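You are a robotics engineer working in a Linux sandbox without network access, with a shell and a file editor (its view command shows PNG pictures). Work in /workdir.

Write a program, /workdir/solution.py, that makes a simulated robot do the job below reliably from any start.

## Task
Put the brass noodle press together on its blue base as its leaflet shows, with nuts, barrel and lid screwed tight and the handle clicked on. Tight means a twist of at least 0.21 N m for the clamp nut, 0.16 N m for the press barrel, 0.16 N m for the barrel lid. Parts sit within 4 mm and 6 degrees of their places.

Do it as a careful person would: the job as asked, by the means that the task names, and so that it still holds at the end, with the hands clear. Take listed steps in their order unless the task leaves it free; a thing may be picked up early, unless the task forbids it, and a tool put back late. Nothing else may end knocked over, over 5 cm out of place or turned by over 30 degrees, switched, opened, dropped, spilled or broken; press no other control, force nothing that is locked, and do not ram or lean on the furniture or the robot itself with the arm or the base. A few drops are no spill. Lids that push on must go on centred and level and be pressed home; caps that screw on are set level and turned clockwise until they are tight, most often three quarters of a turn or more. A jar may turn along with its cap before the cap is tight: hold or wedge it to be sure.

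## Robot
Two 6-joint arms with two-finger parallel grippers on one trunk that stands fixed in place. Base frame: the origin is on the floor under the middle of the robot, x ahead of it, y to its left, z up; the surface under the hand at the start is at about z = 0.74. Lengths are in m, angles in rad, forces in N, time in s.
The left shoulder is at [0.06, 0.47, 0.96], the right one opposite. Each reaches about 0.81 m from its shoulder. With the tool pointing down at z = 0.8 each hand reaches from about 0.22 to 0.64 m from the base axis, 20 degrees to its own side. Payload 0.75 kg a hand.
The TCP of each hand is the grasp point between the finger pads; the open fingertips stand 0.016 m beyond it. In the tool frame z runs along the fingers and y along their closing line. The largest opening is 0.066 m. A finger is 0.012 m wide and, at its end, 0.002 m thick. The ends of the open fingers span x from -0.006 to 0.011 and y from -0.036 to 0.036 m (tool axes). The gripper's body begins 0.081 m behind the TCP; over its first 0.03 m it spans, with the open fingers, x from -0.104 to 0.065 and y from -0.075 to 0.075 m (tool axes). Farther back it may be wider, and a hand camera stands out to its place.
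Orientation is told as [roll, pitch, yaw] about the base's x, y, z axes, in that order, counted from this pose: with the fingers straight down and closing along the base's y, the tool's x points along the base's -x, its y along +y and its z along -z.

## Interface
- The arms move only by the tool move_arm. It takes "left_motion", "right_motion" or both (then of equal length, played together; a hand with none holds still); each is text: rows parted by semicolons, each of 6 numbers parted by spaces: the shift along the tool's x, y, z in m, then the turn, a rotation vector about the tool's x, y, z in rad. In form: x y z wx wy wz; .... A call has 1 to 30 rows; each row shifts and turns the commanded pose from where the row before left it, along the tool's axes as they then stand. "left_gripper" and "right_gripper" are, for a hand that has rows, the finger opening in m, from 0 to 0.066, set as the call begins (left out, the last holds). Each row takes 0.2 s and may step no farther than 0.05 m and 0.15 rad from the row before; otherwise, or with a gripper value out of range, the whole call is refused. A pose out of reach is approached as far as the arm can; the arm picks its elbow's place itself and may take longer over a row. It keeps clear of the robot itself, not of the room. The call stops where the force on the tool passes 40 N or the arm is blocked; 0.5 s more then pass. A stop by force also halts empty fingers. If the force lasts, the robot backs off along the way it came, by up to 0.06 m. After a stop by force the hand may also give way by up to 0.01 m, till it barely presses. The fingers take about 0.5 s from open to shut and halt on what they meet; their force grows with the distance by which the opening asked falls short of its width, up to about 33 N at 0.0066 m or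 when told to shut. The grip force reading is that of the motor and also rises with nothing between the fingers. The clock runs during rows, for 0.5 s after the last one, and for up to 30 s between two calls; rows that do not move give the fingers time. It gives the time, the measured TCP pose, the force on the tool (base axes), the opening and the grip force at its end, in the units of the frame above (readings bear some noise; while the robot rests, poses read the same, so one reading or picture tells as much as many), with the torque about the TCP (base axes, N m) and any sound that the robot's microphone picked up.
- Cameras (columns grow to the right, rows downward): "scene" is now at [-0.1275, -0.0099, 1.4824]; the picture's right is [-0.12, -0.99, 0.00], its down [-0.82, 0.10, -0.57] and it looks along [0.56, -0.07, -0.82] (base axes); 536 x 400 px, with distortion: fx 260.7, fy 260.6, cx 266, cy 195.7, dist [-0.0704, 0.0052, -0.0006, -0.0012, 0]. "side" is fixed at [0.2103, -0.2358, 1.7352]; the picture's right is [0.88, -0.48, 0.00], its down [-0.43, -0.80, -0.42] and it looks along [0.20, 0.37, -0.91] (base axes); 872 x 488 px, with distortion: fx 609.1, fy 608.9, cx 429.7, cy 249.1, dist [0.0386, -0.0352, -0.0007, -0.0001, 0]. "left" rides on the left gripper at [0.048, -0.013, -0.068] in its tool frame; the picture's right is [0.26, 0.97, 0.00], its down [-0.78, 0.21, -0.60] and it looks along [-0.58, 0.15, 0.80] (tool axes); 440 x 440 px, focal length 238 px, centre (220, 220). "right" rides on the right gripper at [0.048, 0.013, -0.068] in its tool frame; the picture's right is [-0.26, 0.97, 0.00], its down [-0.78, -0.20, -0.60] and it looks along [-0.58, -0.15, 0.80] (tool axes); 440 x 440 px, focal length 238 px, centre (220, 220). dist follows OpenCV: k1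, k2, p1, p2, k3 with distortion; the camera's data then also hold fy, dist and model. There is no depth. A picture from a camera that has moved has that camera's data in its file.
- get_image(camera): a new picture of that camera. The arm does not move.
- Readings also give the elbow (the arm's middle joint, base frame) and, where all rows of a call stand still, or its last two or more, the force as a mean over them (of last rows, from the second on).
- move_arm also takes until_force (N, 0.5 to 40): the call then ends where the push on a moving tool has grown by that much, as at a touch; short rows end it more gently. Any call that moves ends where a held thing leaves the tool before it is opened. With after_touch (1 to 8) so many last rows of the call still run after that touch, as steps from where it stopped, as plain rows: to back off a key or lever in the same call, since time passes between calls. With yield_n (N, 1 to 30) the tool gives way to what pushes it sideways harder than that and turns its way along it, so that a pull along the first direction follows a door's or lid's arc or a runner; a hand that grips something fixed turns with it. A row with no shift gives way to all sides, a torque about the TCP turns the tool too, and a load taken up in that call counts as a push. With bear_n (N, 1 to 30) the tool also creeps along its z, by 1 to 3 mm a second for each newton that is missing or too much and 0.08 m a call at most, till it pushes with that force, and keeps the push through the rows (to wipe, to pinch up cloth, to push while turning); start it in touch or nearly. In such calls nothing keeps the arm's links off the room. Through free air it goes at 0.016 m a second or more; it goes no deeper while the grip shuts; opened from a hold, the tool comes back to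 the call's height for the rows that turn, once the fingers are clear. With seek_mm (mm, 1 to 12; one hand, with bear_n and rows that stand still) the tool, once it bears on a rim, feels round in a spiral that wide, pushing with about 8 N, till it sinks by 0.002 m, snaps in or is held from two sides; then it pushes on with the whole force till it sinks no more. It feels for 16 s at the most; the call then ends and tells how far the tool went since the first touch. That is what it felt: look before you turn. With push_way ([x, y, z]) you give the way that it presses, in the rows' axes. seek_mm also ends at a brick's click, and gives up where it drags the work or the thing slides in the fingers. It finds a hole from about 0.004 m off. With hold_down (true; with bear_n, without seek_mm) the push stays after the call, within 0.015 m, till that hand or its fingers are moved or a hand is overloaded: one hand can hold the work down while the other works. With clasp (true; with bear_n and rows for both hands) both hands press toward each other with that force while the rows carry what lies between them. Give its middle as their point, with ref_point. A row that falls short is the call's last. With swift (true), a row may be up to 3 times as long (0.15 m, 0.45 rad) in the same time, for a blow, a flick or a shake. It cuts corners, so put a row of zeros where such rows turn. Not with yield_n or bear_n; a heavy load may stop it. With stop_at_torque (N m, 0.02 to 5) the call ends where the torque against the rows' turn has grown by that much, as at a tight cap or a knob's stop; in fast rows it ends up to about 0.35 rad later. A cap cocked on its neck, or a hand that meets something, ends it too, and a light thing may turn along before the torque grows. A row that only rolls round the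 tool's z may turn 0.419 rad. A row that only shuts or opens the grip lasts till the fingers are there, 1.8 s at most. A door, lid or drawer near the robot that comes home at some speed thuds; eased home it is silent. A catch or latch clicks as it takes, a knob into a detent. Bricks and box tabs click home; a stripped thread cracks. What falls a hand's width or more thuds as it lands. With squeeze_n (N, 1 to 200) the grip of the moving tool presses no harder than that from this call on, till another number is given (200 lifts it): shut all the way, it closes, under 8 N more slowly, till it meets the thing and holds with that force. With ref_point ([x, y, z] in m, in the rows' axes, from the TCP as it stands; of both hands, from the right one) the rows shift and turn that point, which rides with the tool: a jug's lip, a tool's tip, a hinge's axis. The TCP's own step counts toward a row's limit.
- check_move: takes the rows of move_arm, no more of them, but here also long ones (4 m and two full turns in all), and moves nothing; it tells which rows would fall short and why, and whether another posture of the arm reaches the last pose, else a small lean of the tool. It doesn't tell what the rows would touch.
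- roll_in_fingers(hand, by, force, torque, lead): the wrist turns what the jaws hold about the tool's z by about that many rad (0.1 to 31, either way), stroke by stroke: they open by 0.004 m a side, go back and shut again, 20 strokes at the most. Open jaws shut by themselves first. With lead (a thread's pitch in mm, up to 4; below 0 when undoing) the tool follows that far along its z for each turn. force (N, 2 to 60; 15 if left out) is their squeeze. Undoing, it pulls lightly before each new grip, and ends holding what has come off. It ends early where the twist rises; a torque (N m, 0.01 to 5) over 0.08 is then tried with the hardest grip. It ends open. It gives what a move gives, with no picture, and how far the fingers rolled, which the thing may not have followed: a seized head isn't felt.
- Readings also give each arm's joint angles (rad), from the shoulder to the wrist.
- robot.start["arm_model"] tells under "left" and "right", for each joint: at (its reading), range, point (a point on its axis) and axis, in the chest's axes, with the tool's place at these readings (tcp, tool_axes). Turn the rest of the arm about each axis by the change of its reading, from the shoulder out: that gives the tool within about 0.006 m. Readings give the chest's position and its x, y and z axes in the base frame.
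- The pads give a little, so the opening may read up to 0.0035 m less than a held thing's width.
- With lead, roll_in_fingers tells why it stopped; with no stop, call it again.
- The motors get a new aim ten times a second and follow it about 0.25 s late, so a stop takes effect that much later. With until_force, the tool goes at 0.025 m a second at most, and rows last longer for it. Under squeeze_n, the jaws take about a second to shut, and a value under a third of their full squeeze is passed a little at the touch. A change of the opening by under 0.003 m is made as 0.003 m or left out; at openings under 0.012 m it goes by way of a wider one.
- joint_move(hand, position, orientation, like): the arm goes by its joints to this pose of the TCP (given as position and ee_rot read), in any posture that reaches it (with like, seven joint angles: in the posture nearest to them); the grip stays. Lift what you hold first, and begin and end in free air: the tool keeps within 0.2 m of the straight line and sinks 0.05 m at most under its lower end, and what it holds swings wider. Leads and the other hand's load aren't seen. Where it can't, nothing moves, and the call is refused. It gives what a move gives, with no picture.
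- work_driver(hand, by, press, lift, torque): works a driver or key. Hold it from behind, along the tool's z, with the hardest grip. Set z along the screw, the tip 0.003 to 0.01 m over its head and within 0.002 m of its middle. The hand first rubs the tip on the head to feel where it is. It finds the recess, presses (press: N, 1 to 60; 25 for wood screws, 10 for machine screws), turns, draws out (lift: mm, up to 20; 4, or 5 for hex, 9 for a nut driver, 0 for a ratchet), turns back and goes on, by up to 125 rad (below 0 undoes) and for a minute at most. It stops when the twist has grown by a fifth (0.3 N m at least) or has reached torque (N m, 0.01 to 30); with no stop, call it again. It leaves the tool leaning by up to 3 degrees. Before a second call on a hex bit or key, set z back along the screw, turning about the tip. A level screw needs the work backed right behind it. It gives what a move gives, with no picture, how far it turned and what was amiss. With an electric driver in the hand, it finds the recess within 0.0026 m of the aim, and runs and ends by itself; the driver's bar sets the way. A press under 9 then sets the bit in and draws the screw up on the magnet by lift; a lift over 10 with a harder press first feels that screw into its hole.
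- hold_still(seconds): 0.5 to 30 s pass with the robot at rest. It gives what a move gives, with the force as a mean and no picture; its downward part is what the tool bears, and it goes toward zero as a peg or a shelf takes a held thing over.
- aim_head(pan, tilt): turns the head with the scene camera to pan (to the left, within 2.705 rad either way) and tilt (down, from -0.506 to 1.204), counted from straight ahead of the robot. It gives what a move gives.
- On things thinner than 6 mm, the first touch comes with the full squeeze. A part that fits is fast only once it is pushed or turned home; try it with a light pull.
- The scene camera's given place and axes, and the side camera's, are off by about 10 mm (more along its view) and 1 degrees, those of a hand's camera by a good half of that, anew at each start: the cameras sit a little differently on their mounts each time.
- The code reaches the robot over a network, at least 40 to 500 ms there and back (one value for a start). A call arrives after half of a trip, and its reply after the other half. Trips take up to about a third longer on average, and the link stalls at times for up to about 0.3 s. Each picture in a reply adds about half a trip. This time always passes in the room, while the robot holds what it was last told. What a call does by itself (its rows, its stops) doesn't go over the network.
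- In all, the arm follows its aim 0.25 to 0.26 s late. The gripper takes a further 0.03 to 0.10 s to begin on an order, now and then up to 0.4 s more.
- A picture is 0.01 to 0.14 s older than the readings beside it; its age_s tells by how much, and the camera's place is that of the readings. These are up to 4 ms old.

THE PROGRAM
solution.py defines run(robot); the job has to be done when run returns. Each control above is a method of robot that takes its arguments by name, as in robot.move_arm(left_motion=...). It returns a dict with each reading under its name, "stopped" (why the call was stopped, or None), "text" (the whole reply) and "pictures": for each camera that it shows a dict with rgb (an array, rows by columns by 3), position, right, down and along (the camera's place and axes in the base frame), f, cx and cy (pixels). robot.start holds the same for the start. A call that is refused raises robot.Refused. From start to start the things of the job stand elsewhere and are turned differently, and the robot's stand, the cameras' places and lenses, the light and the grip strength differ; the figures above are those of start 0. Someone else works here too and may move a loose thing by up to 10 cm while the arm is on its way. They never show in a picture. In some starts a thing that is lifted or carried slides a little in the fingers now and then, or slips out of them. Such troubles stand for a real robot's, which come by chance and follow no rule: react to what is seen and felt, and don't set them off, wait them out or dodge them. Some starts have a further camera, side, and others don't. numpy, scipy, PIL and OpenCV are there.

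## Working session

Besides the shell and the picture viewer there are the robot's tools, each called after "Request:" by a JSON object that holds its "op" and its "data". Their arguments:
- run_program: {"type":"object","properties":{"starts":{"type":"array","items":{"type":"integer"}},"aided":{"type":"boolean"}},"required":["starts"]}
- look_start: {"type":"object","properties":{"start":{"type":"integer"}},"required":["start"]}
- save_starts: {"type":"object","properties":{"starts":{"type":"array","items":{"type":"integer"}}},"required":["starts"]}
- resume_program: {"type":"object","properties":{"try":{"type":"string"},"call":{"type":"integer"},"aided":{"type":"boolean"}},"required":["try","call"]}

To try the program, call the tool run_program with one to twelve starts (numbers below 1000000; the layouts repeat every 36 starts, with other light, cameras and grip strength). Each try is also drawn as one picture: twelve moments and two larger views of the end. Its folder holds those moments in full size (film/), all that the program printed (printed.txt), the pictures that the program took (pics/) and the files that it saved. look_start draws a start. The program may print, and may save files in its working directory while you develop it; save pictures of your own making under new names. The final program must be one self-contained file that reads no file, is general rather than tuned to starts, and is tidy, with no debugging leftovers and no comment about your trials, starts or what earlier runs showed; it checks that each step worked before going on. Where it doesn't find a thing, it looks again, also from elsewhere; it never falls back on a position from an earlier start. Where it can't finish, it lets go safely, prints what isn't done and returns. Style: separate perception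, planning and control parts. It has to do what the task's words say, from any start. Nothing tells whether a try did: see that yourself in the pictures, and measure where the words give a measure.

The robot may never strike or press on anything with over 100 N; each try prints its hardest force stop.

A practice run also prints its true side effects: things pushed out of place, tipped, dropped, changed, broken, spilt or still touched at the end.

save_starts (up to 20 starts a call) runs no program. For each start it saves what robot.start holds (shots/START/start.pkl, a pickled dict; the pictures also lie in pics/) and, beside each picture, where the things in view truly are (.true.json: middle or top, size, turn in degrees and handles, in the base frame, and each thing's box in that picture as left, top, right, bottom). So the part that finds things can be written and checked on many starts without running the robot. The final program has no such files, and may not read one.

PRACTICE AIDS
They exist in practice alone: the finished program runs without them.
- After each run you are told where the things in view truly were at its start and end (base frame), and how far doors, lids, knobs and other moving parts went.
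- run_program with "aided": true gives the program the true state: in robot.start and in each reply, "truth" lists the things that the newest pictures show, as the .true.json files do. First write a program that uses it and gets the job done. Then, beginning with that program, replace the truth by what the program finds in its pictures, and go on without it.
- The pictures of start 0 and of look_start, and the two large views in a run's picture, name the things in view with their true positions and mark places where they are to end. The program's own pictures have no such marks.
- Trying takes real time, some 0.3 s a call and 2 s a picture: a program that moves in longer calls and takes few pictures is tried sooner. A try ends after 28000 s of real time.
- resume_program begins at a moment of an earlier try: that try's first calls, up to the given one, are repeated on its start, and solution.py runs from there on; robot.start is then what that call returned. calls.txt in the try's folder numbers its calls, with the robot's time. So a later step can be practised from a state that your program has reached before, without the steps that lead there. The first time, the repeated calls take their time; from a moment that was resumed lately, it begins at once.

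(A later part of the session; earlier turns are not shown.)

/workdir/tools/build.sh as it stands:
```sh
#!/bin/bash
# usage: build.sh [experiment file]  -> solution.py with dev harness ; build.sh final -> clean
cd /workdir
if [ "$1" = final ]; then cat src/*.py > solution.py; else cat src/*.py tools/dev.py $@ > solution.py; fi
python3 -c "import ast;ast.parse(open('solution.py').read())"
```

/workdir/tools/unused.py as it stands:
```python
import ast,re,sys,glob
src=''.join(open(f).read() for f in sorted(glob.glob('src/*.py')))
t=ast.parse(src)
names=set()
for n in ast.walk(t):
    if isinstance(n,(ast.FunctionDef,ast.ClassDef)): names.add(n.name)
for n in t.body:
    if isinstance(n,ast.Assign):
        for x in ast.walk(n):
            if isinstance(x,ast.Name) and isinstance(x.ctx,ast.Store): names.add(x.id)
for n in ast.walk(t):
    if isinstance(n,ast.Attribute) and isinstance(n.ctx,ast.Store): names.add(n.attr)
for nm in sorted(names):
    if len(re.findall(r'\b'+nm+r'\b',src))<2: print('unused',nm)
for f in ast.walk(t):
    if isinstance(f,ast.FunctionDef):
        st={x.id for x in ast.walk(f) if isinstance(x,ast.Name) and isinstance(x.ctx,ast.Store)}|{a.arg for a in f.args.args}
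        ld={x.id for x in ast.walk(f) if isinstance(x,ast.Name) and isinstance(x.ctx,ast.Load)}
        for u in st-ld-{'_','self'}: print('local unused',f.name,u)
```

```bash
cd /workdir; (timeout 550 python3 v/marks.py 029_start1 "lid:70:0.582:0.1:upright" "nut 2:161:0.326:0.162:upright" "nut 1:211:0.473:-0.148:upright" "nut 2:445:0.313:0.22:upright"  > /tmp/m1.txt 2>&1 &
(timeout 250 python3 v/marks.py 029_start22 "nut 1:166:0.396:0.138:upright"; timeout 250 python3 v/marks.py 029_start7 "nut 1:71:0.384:-0.096:upright";  timeout 250 python3 v/marks.py 031_start6 "nut 1:107:0.346:-0.119:flipped" "nut 2:375:0.289:0.081:flipped") > /tmp/m2.txt 2>&1; wait); cut -c1-150 /tmp/m1.txt /tmp/m2.txt
```

```text
029 lid upright U 0.71 F 0.34 19cm/30d 0.01 | 19cm/35d 0.00 | 28cm/27d 0.02 | 29cm/32d 0.09 | 29cm/24d 0.07
029 nut 2 upright U 0.76 F 0.56 17cm/17d 0.08 | 17cm/17d 0.03 | 29cm/15d 0.30 | 29cm/15d 0.30 | 29cm/15d 0.33
029 nut 1 upright U 0.78 F 0.58 17cm/14d 0.06 | 24cm/10d 0.23 | 27cm/8d 0.24 | 28cm/10d 0.17 | 29cm/20d 0.27
029 nut 2 upright U 0.74 F 0.47 17cm/18d 0.06 | 18cm/16d 0.02 | 31cm/24d 0.12 | 31cm/25d 0.21
029 nut 1 upright U 0.78 F 0.55 17cm/16d 0.02 | 17cm/17d 0.16 | 28cm/9d 0.14 | 28cm/11d 0.19 | 31cm/24d 0.23 | 32cm/14d 0.25
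029 nut 1 upright U 0.72 F 0.51 17cm/18d 0.03 | 17cm/18d 0.07 | 29cm/15d 0.29 | 29cm/16d 0.24 | 29cm/16d 0.33
031 nut 1 flipped U 0.67 F 0.78 15cm/34d 0.51 | 15cm/31d 0.56 | 15cm/34d 0.52 | 41cm/49d 0.77
031 nut 2 flipped U 0.68 F 0.86 15cm/35d 0.78 | 15cm/34d 0.68 | 15cm/32d 0.70 | 29cm/13d 0.61 | 29cm/13d 0.67 | 29cm/13d 0.61
```

```bash
cd /workdir; python3 tools/unused.py; tools/build.sh final; awk 'length>120' solution.py | wc -l; cp solution.py final_032.py; wc -l solution.py; python3 -c "import solution; print('ok')"
```

```text
unused __getitem__
0
2518 solution.py
ok
```

Request:
{"op": "run_program", "data": {"starts": [180,181,182,183,184,185,186,187,188,189,190,191], "aided": false}}

```text
start 180: the program ran to its end; ended at 1609 s after 740 calls; force stops 0; side effects: none; picture: runs/032_start180/film.png
truly, at the start (base frame, m): press base middle [0.51, 0.075, 0.794], turned -90.0 degrees; enamel dish middle [0.544, 0.275, 0.755], turned 25.0 degrees; press bridge middle [0.399, 0.283, 0.748], turned 94.0 degrees; pierced die middle [0.548, -0.072, 0.748], turned -66.0 degrees; plunger middle [0.614, 0.157, 0.803], turned -152.0 degrees; clamp nut middle [0.373, 0.12, 0.747], turned -152.0 degrees; clamp nut middle [0.325, 0.189, 0.747], turned -168.0 degrees; press barrel middle [0.627, -0.152, 0.767], turned 6.0 degrees; barrel lid middle [0.471, -0.214, 0.749], turned 130.0 degrees; cross handle middle [0.421, -0.103, 0.754], turned -141.0 degrees; flame spreader middle [0.375, -0.315, 0.754], turned -90.0 degrees; pot stand middle [0.535, -0.38, 0.811], turned -90.0 degrees
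truly, at the end (base frame, m): press base middle [0.51, 0.074, 0.794], turned -90.0 degrees; enamel dish middle [0.509, 0.074, 0.772], turned -64.0 degrees; press bridge middle [0.51, 0.075, 0.833], turned -90.0 degrees; pierced die middle [0.51, 0.076, 0.843], turned -105.0 degrees; plunger middle [0.511, 0.076, 0.914], turned -165.0 degrees; clamp nut middle [0.51, 0.152, 0.842], turned 5.0 degrees; clamp nut middle [0.51, -0.004, 0.842], turned 111.0 degrees; press barrel middle [0.51, 0.075, 0.884], turned 104.0 degrees; barrel lid middle [0.51, 0.075, 0.93], turned 120.0 degrees; cross handle middle [0.511, 0.076, 0.979], turned -91.0 degrees; pot stand middle [0.535, -0.38, 0.811], turned -90.0 degrees; filler cap middle [0.375, -0.4, 0.748], turned 90.0 degrees; wick knob middle [0.375, -0.475, 0.749], turned 90.0 degrees; flame spreader middle [0.375, -0.315, 0.754], turned -90.0 degrees
Once more, since the lid is not where it was.
Once more, since the lid slipped out of the fingers.
The press is put together.

start 181: the program ran to its end; ended at 1355 s after 602 calls; force stops 0; side effects: none; picture: runs/032_start181/film.png
truly, at the start (base frame, m): press base middle [0.46, 0.075, 0.794], turned -90.0 degrees; enamel dish middle [0.481, 0.328, 0.755], turned 4.0 degrees; press bridge middle [0.337, 0.299, 0.748], turned 109.0 degrees; pierced die middle [0.393, -0.122, 0.748], turned -48.0 degrees; plunger middle [0.447, -0.195, 0.803], turned 178.0 degrees; clamp nut middle [0.491, -0.088, 0.747], turned -87.0 degrees; clamp nut middle [0.322, 0.159, 0.747], turned -31.0 degrees; press barrel middle [0.559, -0.184, 0.767], turned -82.0 degrees; barrel lid middle [0.575, 0.097, 0.749], turned -165.0 degrees; cross handle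 middle [0.269, -0.049, 0.754], turned 34.0 degrees; flame spreader middle [0.325, -0.315, 0.754], turned -90.0 degrees; pot stand middle [0.485, -0.38, 0.811], turned -90.0 degrees
truly, at the end (base frame, m): press base middle [0.46, 0.074, 0.794], turned -90.0 degrees; enamel dish middle [0.459, 0.073, 0.772], turned -24.0 degrees; press bridge middle [0.459, 0.075, 0.833], turned -90.0 degrees; pierced die middle [0.458, 0.075, 0.843], turned -38.0 degrees; plunger middle [0.458, 0.075, 0.914], turned -69.0 degrees; clamp nut middle [0.46, -0.004, 0.842], turned -67.0 degrees; clamp nut middle [0.459, 0.152, 0.842], turned 132.0 degrees; press barrel middle [0.459, 0.075, 0.884], turned 145.0 degrees; barrel lid middle [0.459, 0.075, 0.93], turned -94.0 degrees; cross handle middle [0.458, 0.075, 0.979], turned 90.0 degrees; pot stand middle [0.485, -0.38, 0.811], turned -90.0 degrees; filler cap middle [0.325, -0.4, 0.748], turned 90.0 degrees; wick knob middle [0.325, -0.475, 0.749], turned 90.0 degrees; flame spreader middle [0.325, -0.315, 0.754], turned -90.0 degrees
The press is put together.

start 182: the program ran to its end; ended at 1467 s after 707 calls; force stops 0; side effects: none; picture: runs/032_start182/film.png
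truly, at the start (base frame, m): press base middle [0.534, 0.121, 0.794], turned -91.0 degrees; enamel dish middle [0.493, 0.315, 0.755], turned 120.0 degrees; press bridge middle [0.34, 0.301, 0.748], turned -70.0 degrees; pierced die middle [0.618, -0.214, 0.748], turned -164.0 degrees; plunger middle [0.52, -0.228, 0.803], turned -81.0 degrees; clamp nut middle [0.338, 0.092, 0.747], turned -75.0 degrees; clamp nut middle [0.288, -0.076, 0.747], turned 86.0 degrees; press barrel middle [0.542, -0.106, 0.767], turned -141.0 degrees; barrel lid middle [0.394, 0.006, 0.749], turned -33.0 degrees; cross handle middle [0.391, -0.104, 0.754], turned 21.0 degrees; flame spreader middle [0.325, -0.315, 0.754], turned -90.0 degrees; pot stand middle [0.485, -0.38, 0.811], turned -90.0 degrees; filler cap middle [0.325, -0.4, 0.748], turned 90.0 degrees
truly, at the end (base frame, m): press base middle [0.532, 0.121, 0.794], turned -91.0 degrees; enamel dish middle [0.533, 0.121, 0.772], turned 75.0 degrees; press bridge middle [0.531, 0.122, 0.833], turned 89.0 degrees; pierced die middle [0.531, 0.123, 0.843], turned 164.0 degrees; plunger middle [0.532, 0.123, 0.914], turned -87.0 degrees; clamp nut middle [0.534, 0.199, 0.842], turned 99.0 degrees; clamp nut middle [0.53, 0.043, 0.842], turned 161.0 degrees; press barrel middle [0.531, 0.122, 0.884], turned 177.0 degrees; barrel lid middle [0.531, 0.122, 0.93], turned 68.0 degrees; cross handle middle [0.532, 0.123, 0.979], turned 91.0 degrees; pot stand middle [0.485, -0.38, 0.811], turned -90.0 degrees; filler cap middle [0.325, -0.4, 0.748], turned 90.0 degrees; wick knob middle [0.325, -0.475, 0.749], turned 90.0 degrees; flame spreader middle [0.325, -0.315, 0.754], turned -90.0 degrees
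The press is put together.

start 183: the program ran to its end; ended at 1496 s after 595 calls; force stops 0; side effects: none; picture: runs/032_start183/film.png
truly, at the start (base frame, m): press base middle [0.459, -0.093, 0.794], turned -87.0 degrees; enamel dish middle [0.546, 0.109, 0.755], turned 1.0 degrees; press bridge middle [0.357, 0.153, 0.748], turned -68.0 degrees; pierced die middle [0.58, -0.096, 0.748], turned -49.0 degrees; plunger middle [0.372, -0.298, 0.803], turned 16.0 degrees; clamp nut middle [0.332, -0.028, 0.747], turned 130.0 degrees; clamp nut middle [0.291, -0.116, 0.747], turned 33.0 degrees; press barrel middle [0.501, -0.288, 0.767], turned -15.0 degrees; barrel lid middle [0.607, -0.3, 0.749], turned 73.0 degrees; cross handle middle [0.309, -0.213, 0.754], turned -142.0 degrees; pot stand middle [0.485, -0.48, 0.811], turned -90.0 degrees; flame spreader middle [0.325, -0.415, 0.754], turned -90.0 degrees; filler cap middle [0.325, -0.5, 0.748], turned 90.0 degrees; wick knob middle [0.325, -0.575, 0.749], turned 90.0 degrees
truly, at the end (base frame, m): press base middle [0.459, -0.093, 0.794], turned -88.0 degrees; enamel dish middle [0.459, -0.092, 0.772], turned -85.0 degrees; press bridge middle [0.458, -0.092, 0.833], turned 92.0 degrees; pierced die middle [0.458, -0.092, 0.843], turned 74.0 degrees; plunger middle [0.458, -0.091, 0.914], turned -163.0 degrees; clamp nut middle [0.456, -0.015, 0.842], turned 115.0 degrees; clamp nut middle [0.462, -0.171, 0.842], turned 167.0 degrees; press barrel middle [0.458, -0.092, 0.884], turned -85.0 degrees; barrel lid middle [0.458, -0.092, 0.93], turned 147.0 degrees; cross handle middle [0.458, -0.091, 0.979], turned 92.0 degrees; pot stand middle [0.485, -0.48,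 0.811], turned -90.0 degrees; flame spreader middle [0.325, -0.415, 0.754], turned -90.0 degrees; filler cap middle [0.325, -0.5, 0.748], turned 90.0 degrees; wick knob middle [0.325, -0.575, 0.749], turned 90.0 degrees
Once more, since the die is not where it was.
The press is put together.

start 184: the program ran to its end; ended at 1334 s after 603 calls; force stops 0; side effects: none; picture: runs/032_start184/film.png
truly, at the start (base frame, m): press base middle [0.419, 0.006, 0.794], turned -83.0 degrees; enamel dish middle [0.531, 0.249, 0.755], turned -25.0 degrees; press bridge middle [0.351, 0.239, 0.748], turned 71.0 degrees; pierced die middle [0.42, -0.179, 0.748], turned -7.0 degrees; plunger middle [0.341, -0.296, 0.803], turned -87.0 degrees; clamp nut middle [0.594, 0.092, 0.747], turned -148.0 degrees; clamp nut middle [0.333, -0.154, 0.747], turned -167.0 degrees; press barrel middle [0.612, -0.237, 0.767], turned -151.0 degrees; barrel lid middle [0.574, -0.12, 0.749], turned 62.0 degrees; cross handle middle [0.32, -0.221, 0.754], turned -176.0 degrees; pot stand middle [0.485, -0.43, 0.811], turned -90.0 degrees; flame spreader middle [0.325, -0.365, 0.754], turned -90.0 degrees; filler cap middle [0.325, -0.45, 0.748], turned 90.0 degrees; press leaflet middle [0.755, 0.09, 0.873], turned -97.0 degrees
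truly, at the end (base frame, m): press base middle [0.419, 0.006, 0.794], turned -83.0 degrees; enamel dish middle [0.419, 0.005, 0.772], turned -72.0 degrees; press bridge middle [0.418, 0.006, 0.833], turned -83.0 degrees; pierced die middle [0.418, 0.006, 0.843], turned 10.0 degrees; plunger middle [0.418, 0.006, 0.914], turned -14.0 degrees; clamp nut middle [0.409, 0.084, 0.842], turned -51.0 degrees; clamp nut middle [0.428, -0.071, 0.842], turned -33.0 degrees; press barrel middle [0.418, 0.006, 0.884], turned 7.0 degrees; barrel lid middle [0.418, 0.006, 0.93], turned -180.0 degrees; cross handle middle [0.418, 0.006, 0.979], turned 96.0 degrees; pot stand middle [0.485, -0.43, 0.811], turned -90.0 degrees; filler cap middle [0.325, -0.45, 0.748], turned 90.0 degrees; wick knob middle [0.325, -0.525, 0.749], turned 90.0 degrees; flame spreader middle [0.325, -0.365, 0.754], turned -90.0 degrees
The press is put together.

start 185: the program ran to its end; ended at 1894 s after 937 calls; force stops 0; side effects: none; picture: runs/032_start185/film.png
truly, at the start (base frame, m): press base middle [0.566, 0.066, 0.794], turned -99.0 degrees; enamel dish middle [0.554, 0.278, 0.755], turned -100.0 degrees; press bridge middle [0.386, 0.235, 0.748], turned -70.0 degrees; pierced die middle [0.557, -0.272, 0.748], turned -128.0 degrees; plunger middle [0.662, -0.287, 0.803], turned 36.0 degrees; clamp nut middle [0.44, 0.097, 0.747], turned -129.0 degrees; clamp nut middle [0.404, -0.004, 0.747], turned 165.0 degrees; press barrel middle [0.627, -0.186, 0.767], turned -176.0 degrees; barrel lid middle [0.395, -0.183, 0.749], turned 1.0 degrees; cross handle middle [0.486, -0.102, 0.754], turned 164.0 degrees; stove tank middle [0.51, -0.675, 0.798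], turned -90.0 degrees; wick knob middle [0.375, -0.525, 0.749], turned 90.0 degrees; filler cap middle [0.375, -0.45, 0.748], turned 90.0 degrees; pot stand middle [0.535, -0.43, 0.811], turned -90.0 degrees; flame spreader middle [0.375, -0.365, 0.754], turned -90.0 degrees
truly, at the end (base frame, m): press base middle [0.566, 0.065, 0.794], turned -99.0 degrees; enamel dish middle [0.566, 0.066, 0.772], turned -156.0 degrees; press bridge middle [0.565, 0.064, 0.833], turned 80.0 degrees; pierced die middle [0.565, 0.065, 0.843], turned -28.0 degrees; plunger middle [0.566, 0.065, 0.914], turned -132.0 degrees; clamp nut middle [0.578, 0.142, 0.842], turned -45.0 degrees; clamp nut middle [0.553, -0.012, 0.842], turned 113.0 degrees; press barrel middle [0.565, 0.064, 0.884], turned -126.0 degrees; barrel lid middle [0.565, 0.064, 0.93], turned 142.0 degrees; cross handle middle [0.566, 0.065, 0.979], turned -98.0 degrees; pot stand middle [0.535, -0.43, 0.811], turned -90.0 degrees; filler cap middle [0.375, -0.45, 0.748], turned 90.0 degrees; flame spreader middle [0.375, -0.365, 0.754], turned -90.0 degrees; wick knob middle [0.375, -0.525, 0.749], turned 90.0 degrees
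Once more, since the nut 2 does not go onto its seat.
The press is put together.

start 186: the program ran to its end; ended at 1708 s after 665 calls; force stops 0; side effects: none; picture: runs/032_start186/film.png
truly, at the start (base frame, m): press base middle [0.469, 0.074, 0.794], turned -90.0 degrees; enamel dish middle [0.511, 0.294, 0.755], turned -3.0 degrees; press bridge middle [0.324, 0.297, 0.748], turned -82.0 degrees; pierced die middle [0.302, -0.181, 0.748], turned -109.0 degrees; plunger middle [0.618, -0.108, 0.803], turned 30.0 degrees; clamp nut middle [0.339, 0.097, 0.747], turned -45.0 degrees; clamp nut middle [0.418, -0.11, 0.747], turned -20.0 degrees; press barrel middle [0.524, -0.124, 0.767], turned -36.0 degrees; barrel lid middle [0.446, -0.224, 0.749], turned 173.0 degrees; cross handle middle [0.343, -0.009, 0.754], turned -92.0 degrees; flame spreader middle [0.325, -0.315, 0.754], turned -90.0 degrees; pot stand middle [0.485, -0.38, 0.811], turned -90.0 degrees; filler cap middle [0.325, -0.4, 0.748], turned 90.0 degrees
truly, at the end (base frame, m): press base middle [0.469, 0.073, 0.794], turned -90.0 degrees; enamel dish middle [0.468, 0.073, 0.772], turned -24.0 degrees; press bridge middle [0.468, 0.074, 0.833], turned 90.0 degrees; pierced die middle [0.468, 0.073, 0.843], turned 83.0 degrees; plunger middle [0.468, 0.073, 0.914], turned 14.0 degrees; clamp nut middle [0.469, -0.005, 0.842], turned -24.0 degrees; clamp nut middle [0.469, 0.151, 0.842], turned 58.0 degrees; press barrel middle [0.468, 0.074, 0.884], turned 11.0 degrees; barrel lid middle [0.468, 0.074, 0.93], turned -22.0 degrees; cross handle middle [0.468, 0.073, 0.979], turned -91.0 degrees; pot stand middle [0.485, -0.38, 0.811], turned -90.0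 degrees; filler cap middle [0.325, -0.4, 0.748], turned 90.0 degrees; wick knob middle [0.325, -0.475, 0.749], turned 90.0 degrees; flame spreader middle [0.325, -0.315, 0.754], turned -90.0 degrees
Once more, since the nut 2 does not go onto its seat.
The press is put together.

start 187: the program ran to its end; ended at 2014 s after 944 calls; force stops 0; side effects: none; picture: runs/032_start187/film.png
truly, at the start (base frame, m): press base middle [0.585, -0.044, 0.794], turned 95.0 degrees; enamel dish middle [0.568, 0.177, 0.755], turned 67.0 degrees; press bridge middle [0.425, 0.142, 0.748], turned -106.0 degrees; pierced die middle [0.386, -0.206, 0.748], turned 103.0 degrees; plunger middle [0.538, -0.231, 0.803], turned -32.0 degrees; clamp nut middle [0.403, -0.054, 0.747], turned 29.0 degrees; clamp nut middle [0.674, -0.282, 0.747], turned -171.0 degrees; press barrel middle [0.642, -0.205, 0.787], turned -69.0 degrees; barrel lid middle [0.561, -0.342, 0.749], turned 14.0 degrees; cross handle middle [0.465, -0.334, 0.754], turned 101.0 degrees
truly, at the end (base frame, m): press base middle [0.584, -0.044, 0.794], turned 95.0 degrees; enamel dish middle [0.585, -0.045, 0.772], turned 133.0 degrees; press bridge middle [0.584, -0.045, 0.833], turned -85.0 degrees; pierced die middle [0.584, -0.046, 0.843], turned -152.0 degrees; plunger middle [0.584, -0.046, 0.914], turned 66.0 degrees; clamp nut middle [0.578, 0.033, 0.842], turned 48.0 degrees; clamp nut middle [0.591, -0.122, 0.842], turned -149.0 degrees; press barrel middle [0.584, -0.045, 0.884], turned -84.0 degrees; barrel lid middle [0.584, -0.045, 0.93], turned 162.0 degrees; cross handle middle [0.584, -0.046, 0.979], turned -85.0 degrees; flame spreader middle [0.425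, -0.465, 0.754], turned -90.0 degrees; pot stand middle [0.585, -0.53, 0.811], turned -90.0 degrees; filler cap middle [0.425, -0.55, 0.748], turned 90.0 degrees
Once more, since the nut 1 does not go onto its seat.
Once more, since the lid is not between the fingers.
Once more, since the lid is not where it was.
The press is put together.

start 188: the program ran to its end; ended at 1403 s after 660 calls; force stops 0; side effects: none; picture: runs/032_start188/film.png
truly, at the start (base frame, m): press base middle [0.497, -0.054, 0.794], turned -84.0 degrees; enamel dish middle [0.564, 0.249, 0.755], turned 99.0 degrees; press bridge middle [0.399, 0.185, 0.748], turned -137.0 degrees; pierced die middle [0.596, -0.289, 0.748], turned 160.0 degrees; plunger middle [0.649, -0.166, 0.803], turned -75.0 degrees; clamp nut middle [0.509, -0.212, 0.747], turned 126.0 degrees; clamp nut middle [0.354, 0.03, 0.747], turned -124.0 degrees; press barrel middle [0.627, 0.036, 0.767], turned -76.0 degrees; barrel lid middle [0.401, -0.25, 0.749], turned -13.0 degrees; cross handle middle [0.333, -0.11, 0.754], turned -111.0 degrees; flame spreader middle [0.375, -0.415, 0.754], turned -90.0 degrees; pot stand middle [0.535, -0.48, 0.811], turned -90.0 degrees; filler cap middle [0.375, -0.5, 0.748], turned 90.0 degrees
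truly, at the end (base frame, m): press base middle [0.497, -0.054, 0.794], turned -84.0 degrees; enamel dish middle [0.497, -0.054, 0.772], turned 4.0 degrees; press bridge middle [0.498, -0.053, 0.833], turned -84.0 degrees; pierced die middle [0.498, -0.053, 0.843], turned -45.0 degrees; plunger middle [0.499, -0.054, 0.914], turned -59.0 degrees; clamp nut middle [0.49, 0.023, 0.842], turned 103.0 degrees; clamp nut middle [0.505, -0.132, 0.842], turned -79.0 degrees; press barrel middle [0.498, -0.053, 0.884], turned 94.0 degrees; barrel lid middle [0.498, -0.053, 0.93], turned 141.0 degrees; cross handle middle [0.499, -0.054, 0.979], turned 96.0 degrees; pot stand middle [0.535, -0.48, 0.811], turned -90.0 degrees; flame spreader middle [0.375, -0.415, 0.754], turned -90.0 degrees; filler cap middle [0.375, -0.5, 0.748], turned 90.0 degrees; wick knob middle [0.375, -0.575, 0.749], turned 90.0 degrees
The press is put together.

start 189: the program ran to its end; ended at 1549 s after 740 calls; force stops 0; side effects: none; picture: runs/032_start189/film.png
truly, at the start (base frame, m): press base middle [0.486, 0.055, 0.794], turned 16.0 degrees; enamel dish middle [0.545, 0.297, 0.755], turned -167.0 degrees; press bridge middle [0.325, 0.283, 0.748], turned -100.0 degrees; pierced die middle [0.512, -0.181, 0.748], turned -168.0 degrees; plunger middle [0.381, -0.099, 0.803], turned -75.0 degrees; clamp nut middle [0.292, 0.094, 0.747], turned -74.0 degrees; clamp nut middle [0.392, -0.245, 0.747], turned 16.0 degrees; press barrel middle [0.307, -0.022, 0.767], turned -4.0 degrees; barrel lid middle [0.561, -0.091, 0.749], turned -120.0 degrees; cross handle middle [0.445, -0.112, 0.754], turned -88.0 degrees; pot stand middle [0.485, -0.38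, 0.811], turned -90.0 degrees; flame spreader middle [0.325, -0.315, 0.754], turned -90.0 degrees; filler cap middle [0.325, -0.4, 0.748], turned 90.0 degrees
truly, at the end (base frame, m): press base middle [0.486, 0.057, 0.794], turned 17.0 degrees; enamel dish middle [0.487, 0.057, 0.772], turned -167.0 degrees; press bridge middle [0.485, 0.057, 0.833], turned -163.0 degrees; pierced die middle [0.485, 0.057, 0.843], turned -61.0 degrees; plunger middle [0.485, 0.058, 0.914], turned -58.0 degrees; clamp nut middle [0.412, 0.034, 0.842], turned 78.0 degrees; clamp nut middle [0.561, 0.079, 0.842], turned -38.0 degrees; press barrel middle [0.485, 0.057, 0.884], turned 2.0 degrees; barrel lid middle [0.485, 0.057, 0.93], turned -131.0 degrees; cross handle middle [0.485, 0.058, 0.979], turned -161.0 degrees; pot stand middle [0.485, -0.38, 0.811], turned -90.0 degrees; filler cap middle [0.325, -0.4, 0.748], turned 90.0 degrees; wick knob middle [0.325, -0.475, 0.749], turned 90.0 degrees; flame spreader middle [0.325, -0.315, 0.754], turned -90.0 degrees
Once more, since the nut 2 does not go onto its seat.
The press is put together.

start 190: the program ran to its end; ended at 1735 s after 747 calls; force stops 0; side effects: none; picture: runs/032_start190/film.png
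truly, at the start (base frame, m): press base middle [0.548, -0.024, 0.794], turned 102.0 degrees; enamel dish middle [0.515, 0.206, 0.755], turned -160.0 degrees; press bridge middle [0.373, 0.17, 0.748], turned -87.0 degrees; pierced die middle [0.393, -0.005, 0.748], turned -100.0 degrees; plunger middle [0.517, -0.323, 0.803], turned 170.0 degrees; clamp nut middle [0.454, -0.303, 0.747], turned 115.0 degrees; clamp nut middle [0.325, 0.025, 0.747], turned -133.0 degrees; press barrel middle [0.624, -0.257, 0.767], turned 70.0 degrees; barrel lid middle [0.424, -0.232, 0.749], turned 161.0 degrees; cross handle middle [0.394, -0.104, 0.754], turned -3.0 degrees; press leaflet middle [0.753, 0.036, 0.873], turned -93.0 degrees; flame spreader middle [0.375, -0.415, 0.754], turned -90.0 degrees
truly, at the end (base frame, m): press base middle [0.549, -0.024, 0.794], turned 102.0 degrees; enamel dish middle [0.548, -0.024, 0.772], turned 120.0 degrees; press bridge middle [0.548, -0.024, 0.833], turned -78.0 degrees; pierced die middle [0.547, -0.025, 0.843], turned -156.0 degrees; plunger middle [0.548, -0.025, 0.914], turned -55.0 degrees; clamp nut middle [0.566, -0.1, 0.842], turned -153.0 degrees; clamp nut middle [0.532, 0.052, 0.842], turned 142.0 degrees; press barrel middle [0.548, -0.024, 0.884], turned 54.0 degrees; barrel lid middle [0.548, -0.024, 0.93], turned 79.0 degrees; cross handle middle [0.548, -0.025, 0.979], turned -80.0 degrees; pot stand middle [0.535, -0.48, 0.811], turned -90.0 degrees; flame spreader middle [0.375, -0.415, 0.754], turned -90.0 degrees; filler cap middle [0.375, -0.5, 0.748], turned 90.0 degrees; wick knob middle [0.375, -0.575, 0.749], turned 90.0 degrees
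The press is put together.

start 191: the program ran to its end; ended at 1318 s after 558 calls; force stops 0; side effects: none; picture: runs/032_start191/film.png
truly, at the start (base frame, m): press base middle [0.429, 0.111, 0.794], turned -96.0 degrees; enamel dish middle [0.484, 0.357, 0.755], turned -155.0 degrees; press bridge middle [0.288, 0.313, 0.748], turned -80.0 degrees; pierced die middle [0.536, -0.186, 0.748], turned -50.0 degrees; plunger middle [0.293, -0.196, 0.803], turned 9.0 degrees; clamp nut middle [0.244, 0.15, 0.747], turned -105.0 degrees; clamp nut middle [0.425, -0.072, 0.747], turned 139.0 degrees; press barrel middle [0.498, -0.062, 0.767], turned 84.0 degrees; barrel lid middle [0.44, -0.168, 0.749], turned -6.0 degrees; cross handle middle [0.287, -0.05, 0.754], turned 17.0 degrees; pot stand middle [0.435, -0.33, 0.811], turned -90.0 degrees; flame spreader middle [0.275, -0.265, 0.754], turned -90.0 degrees; filler cap middle [0.275, -0.35, 0.748], turned 90.0 degrees; wick knob middle [0.275, -0.425, 0.749], turned 90.0 degrees; press leaflet middle [0.693, 0.216, 0.873], turned -91.0 degrees
truly, at the end (base frame, m): press base middle [0.429, 0.111, 0.794], turned -96.0 degrees; enamel dish middle [0.429, 0.11, 0.772], turned 175.0 degrees; press bridge middle [0.428, 0.112, 0.833], turned -96.0 degrees; pierced die middle [0.429, 0.111, 0.843], turned 44.0 degrees; plunger middle [0.428, 0.112, 0.914], turned 121.0 degrees; clamp nut middle [0.437, 0.188, 0.842], turned 51.0 degrees; clamp nut middle [0.421, 0.033, 0.842], turned -150.0 degrees; press barrel middle [0.428, 0.112, 0.884], turned 131.0 degrees; barrel lid middle [0.428, 0.112, 0.93], turned -1.0 degrees; cross handle middle [0.428, 0.112, 0.979],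 turned -97.0 degrees; pot stand middle [0.435, -0.33, 0.811], turned -90.0 degrees; wick knob middle [0.275, -0.425, 0.749], turned 90.0 degrees; filler cap middle [0.275, -0.35, 0.748], turned 90.0 degrees; stove tank middle [0.41, -0.575, 0.798], turned -90.0 degrees; flame spreader middle [0.275, -0.265, 0.754], turned -90.0 degrees
Once more, since the barrel is not where it was.
The press is put together.
```

```bash
cd /workdir; cmp solution.py final_032.py && cmp solution.py runs/032_start180/solution.py && echo same; ls runs/032_start180 | head; ls runs/032_start180/film | head -20; grep -c "" runs/032_start180/calls.txt; grep -i "torque" runs/032_start181/calls.txt | cut -c1-60,200-520 | tail -5; cat runs/032_start180/printed.txt; grep -n "open(\|pickle\|truth\|print(\|import " solution.py; grep -n "#" solution.py | grep -v "=====" | cut -c1-150
```

```text
same
calls.txt
film
film.png
pics
printed.txt
solution.py
00_0s.png
01_43s.png
02_82s.png
03_192s.png
04_268s.png
05_380s.png
06_530s.png
07_736s.png
08_974s.png
09_1205s.png
10_1406s.png
11_1609s.png
740
Once more, since the lid is not where it was.
Once more, since the lid slipped out of the fingers.
The press is put together.
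9:import contextlib
10:import copy
11:import functools
12:import itertools
14:import cv2
15:import numpy as np
2493:                print("Once more, since %s." % trouble)
2508:            print("The press is put together.")
2510:            print("Given up, since %s. Not done: %s." % (trouble, ", ".join(n for n in SEATS if n not in self.done)))
30:# Geometry and kinematics
208:# Perception: shapes of the things (sizes in mm, origin under the middle, z up)
428:# How parts rest on the table other than upright.
434:# The edges that tell that a part is upside down, where its outline is much the same either way up.
480:# Perception: pictures, and an estimate of where hands and things truly are
906:# Perception: finding things whose place is not known
1292:# Planning: grasps, strokes and paths that are in reach and clear of things
1354:# Width, finger opening and height of the grasp, in mm.
1750:# Control: the robot's calls, and arms that make up for sag and friction
1912:# Control: taking, carrying and putting down
1916:FELT_WIDTH = 8 * MM  # The loss of anything thinner doesn't show in the fingers' opening.
2089:# Control: seating, screwing and clicking the parts
2313:# The job
2316:# For each hand, the points to look at, as offsets from the base, each with the turns of the hand there.
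```

View /workdir/runs/032_start180/film.png

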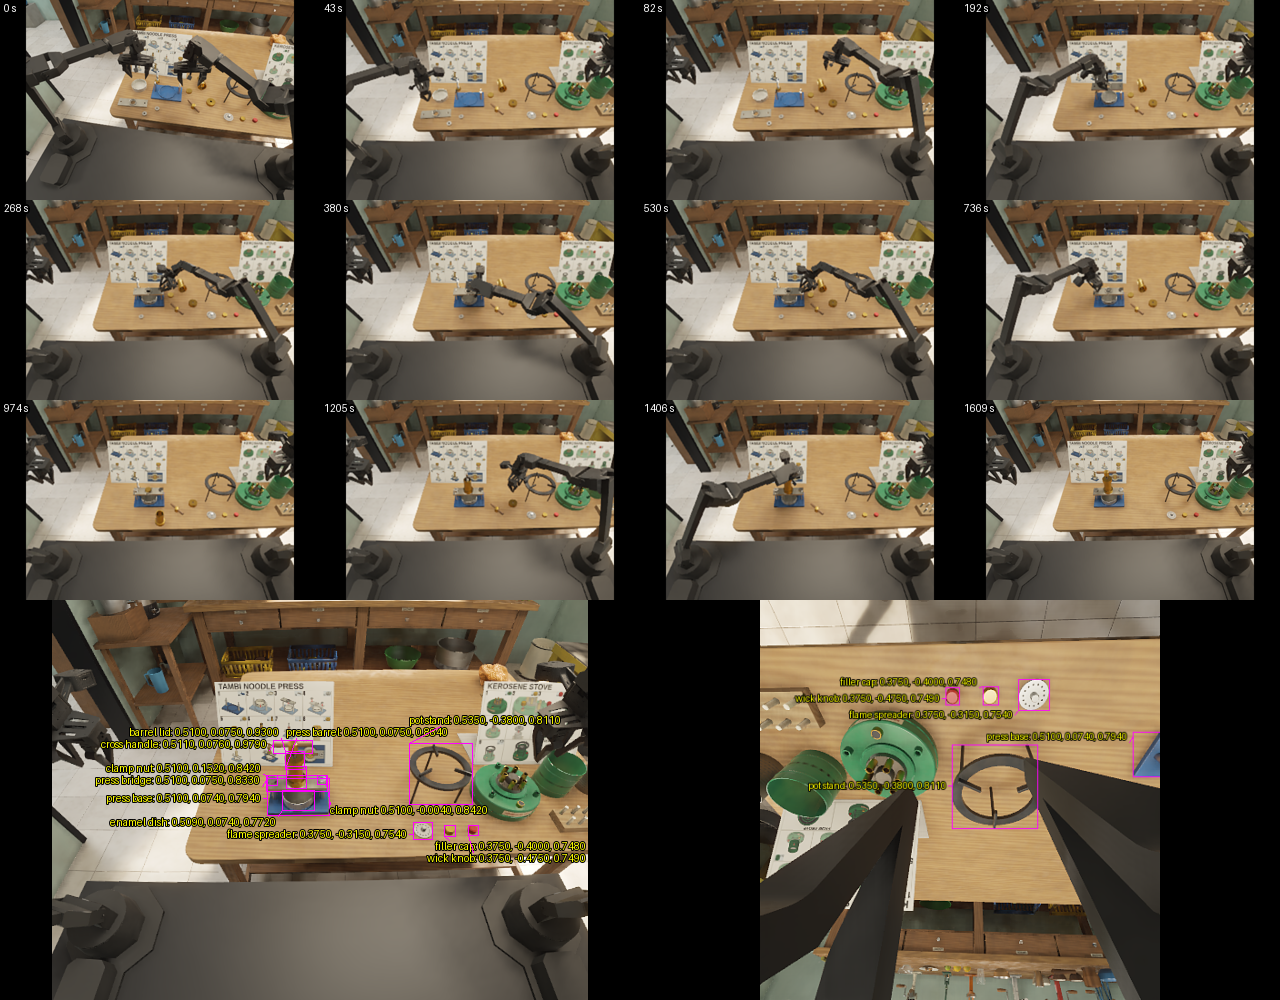

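```bash
cd /workdir; head -c 600 runs/032_start181/calls.txt; echo; echo ...; for d in runs/032_*; do echo "$d torque-lines $(grep -ci 'torque' $d/calls.txt) click $(grep -ci 'click\|snap' $d/calls.txt) thud $(grep -ci 'thud' $d/calls.txt) crack $(grep -ci 'crack' $d/calls.txt) stopped $(grep -ci 'stopped' $d/calls.txt)"; done; grep -n "snapped" src/e_control.py; sed -n 1,60p src/e_control.py; ls runs/032_start181/pics | tail -3
python3 - <<'EOF'
import glob,cv2,numpy as np
ims=[]
for d in sorted(glob.glob('/workdir/runs/032_*')):
    f=sorted(glob.glob(d+'/pics/*.png'))[-1]
    im=cv2.resize(cv2.imread(f),(330,330)); cv2.putText(im,d[-3:],(5,22),0,.7,(0,0,255),2); ims.append(im)
cv2.imwrite('/workdir/v/ends032.png',np.vstack([np.hstack(ims[i:i+4]) for i in (0,4,8)]))
EOF
```

```text
1 4.3 s move_arm
2 10.9 s move_arm
3 12.0 s move_arm
4 13.2 s aim_head
5 13.3 s get_image
6 20.0 s move_arm
7 22.2 s move_arm
8 22.3 s get_image
9 25.9 s move_arm
10 25.9 s get_image
11 28.2 s move_arm
12 28.2 s get_image
13 29.6 s move_arm
14 29.7 s get_image
15 32.8 s move_arm
16 32.9 s get_image
17 36.6 s move_arm
18 36.7 s get_image
19 43.2 s move_arm
20 43.3 s get_image
21 46.2 s move_arm
22 46.2 s get_image
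23 50.3 s move_arm
24 50.4 s get_image
25 56.9 s move_arm
26 63.5 s move_arm
27 64.8 s move_arm
28 64.9 s get_image
29 68.7 s move_arm
30 68.8 s get_image
31 71.0 s move_arm
32 71.1 s
...
runs/032_start180 torque-lines 0 click 0 thud 0 crack 0 stopped 0
runs/032_start181 torque-lines 0 click 0 thud 0 crack 0 stopped 0
runs/032_start182 torque-lines 0 click 0 thud 0 crack 0 stopped 0
runs/032_start183 torque-lines 0 click 0 thud 0 crack 0 stopped 0
runs/032_start184 torque-lines 0 click 0 thud 0 crack 0 stopped 0
runs/032_start185 torque-lines 0 click 0 thud 0 crack 0 stopped 0
runs/032_start186 torque-lines 0 click 0 thud 0 crack 0 stopped 0
runs/032_start187 torque-lines 0 click 0 thud 0 crack 0 stopped 0
runs/032_start188 torque-lines 0 click 0 thud 0 crack 0 stopped 0
runs/032_start189 torque-lines 0 click 0 thud 0 crack 0 stopped 0
runs/032_start190 torque-lines 0 click 0 thud 0 crack 0 stopped 0
runs/032_start191 torque-lines 0 click 0 thud 0 crack 0 stopped 0
27:        self.snapped = False
34:        self.snapped |= "snap" in str(self.reply.get("heard", ""))


# ======================================================================================
# Control: the robot's calls, and arms that make up for sag and friction
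# ======================================================================================

JOINT_STIFFNESS = np.array([43.0, 265.0, 227.0, 10.4, 37.0, 10.4])
SAG_PER_LEVER = 0.045
ROWS_PER_CALL = 30


def friction(q):
    """How far each joint's command must lead it before it moves."""
    shoulder, elbow = np.abs(gravity_levers(q))
    return np.array([0.0045, 0.002 + 0.024 * shoulder, 0.003 + 0.018 * elbow, 0.002, 0.002, 0.006])


def rows_text(rows):
    return "; ".join(" ".join("%.5f" % v for v in row) for row in rows)


class Link:
    """Calls the robot and keeps the hand models' readings up to date."""

    def __init__(self, robot, world):
        self.robot, self.world, self.reply = robot, world, robot.start
        self.snapped = False

    def call(self, name, **arguments):
        try:
            self.reply = getattr(self.robot, name)(**arguments)
        except self.robot.Refused as refusal:
            raise Trouble("%s was refused: %s" % (name, refusal))
        self.snapped |= "snap" in str(self.reply.get("heard", ""))
        for hand, model in self.world.hands.items():
            model.joints = joints_for(hand, read_pose(self.reply, hand))
            model.opening = self.reply[hand + "_width"]
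        return self.reply

    def stopped_by(self, words):
        return words in (self.reply["stopped"] or "")

    def picture(self, camera):
        return self.robot.get_image(camera=camera)["pictures"][camera]


class Arm:
    """Moves one hand to true poses. `command` follows the robot's own aim, as joint angles."""

    def __init__(self, name, link):
        self.name, self.link, self.model = name, link, link.world.hands[name]
        self.forget_command()

    @property
    def joints(self):
        return self.model.joints

    @property
    def opening(self):
        return self.model.opening
652_left.png
654_left.json
654_left.png
```

View /workdir/v/ends032.png

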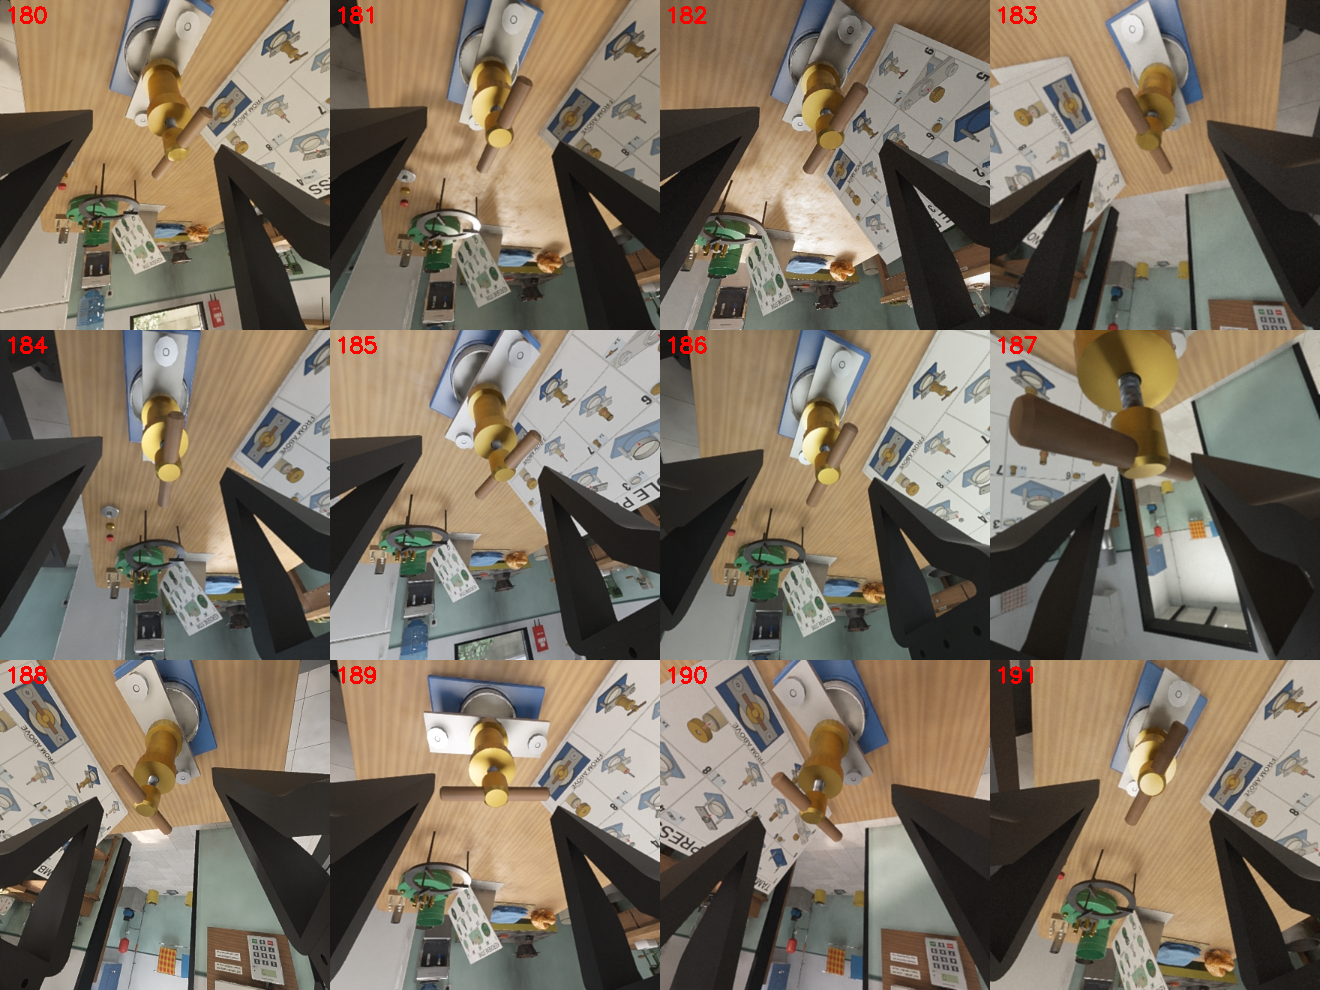

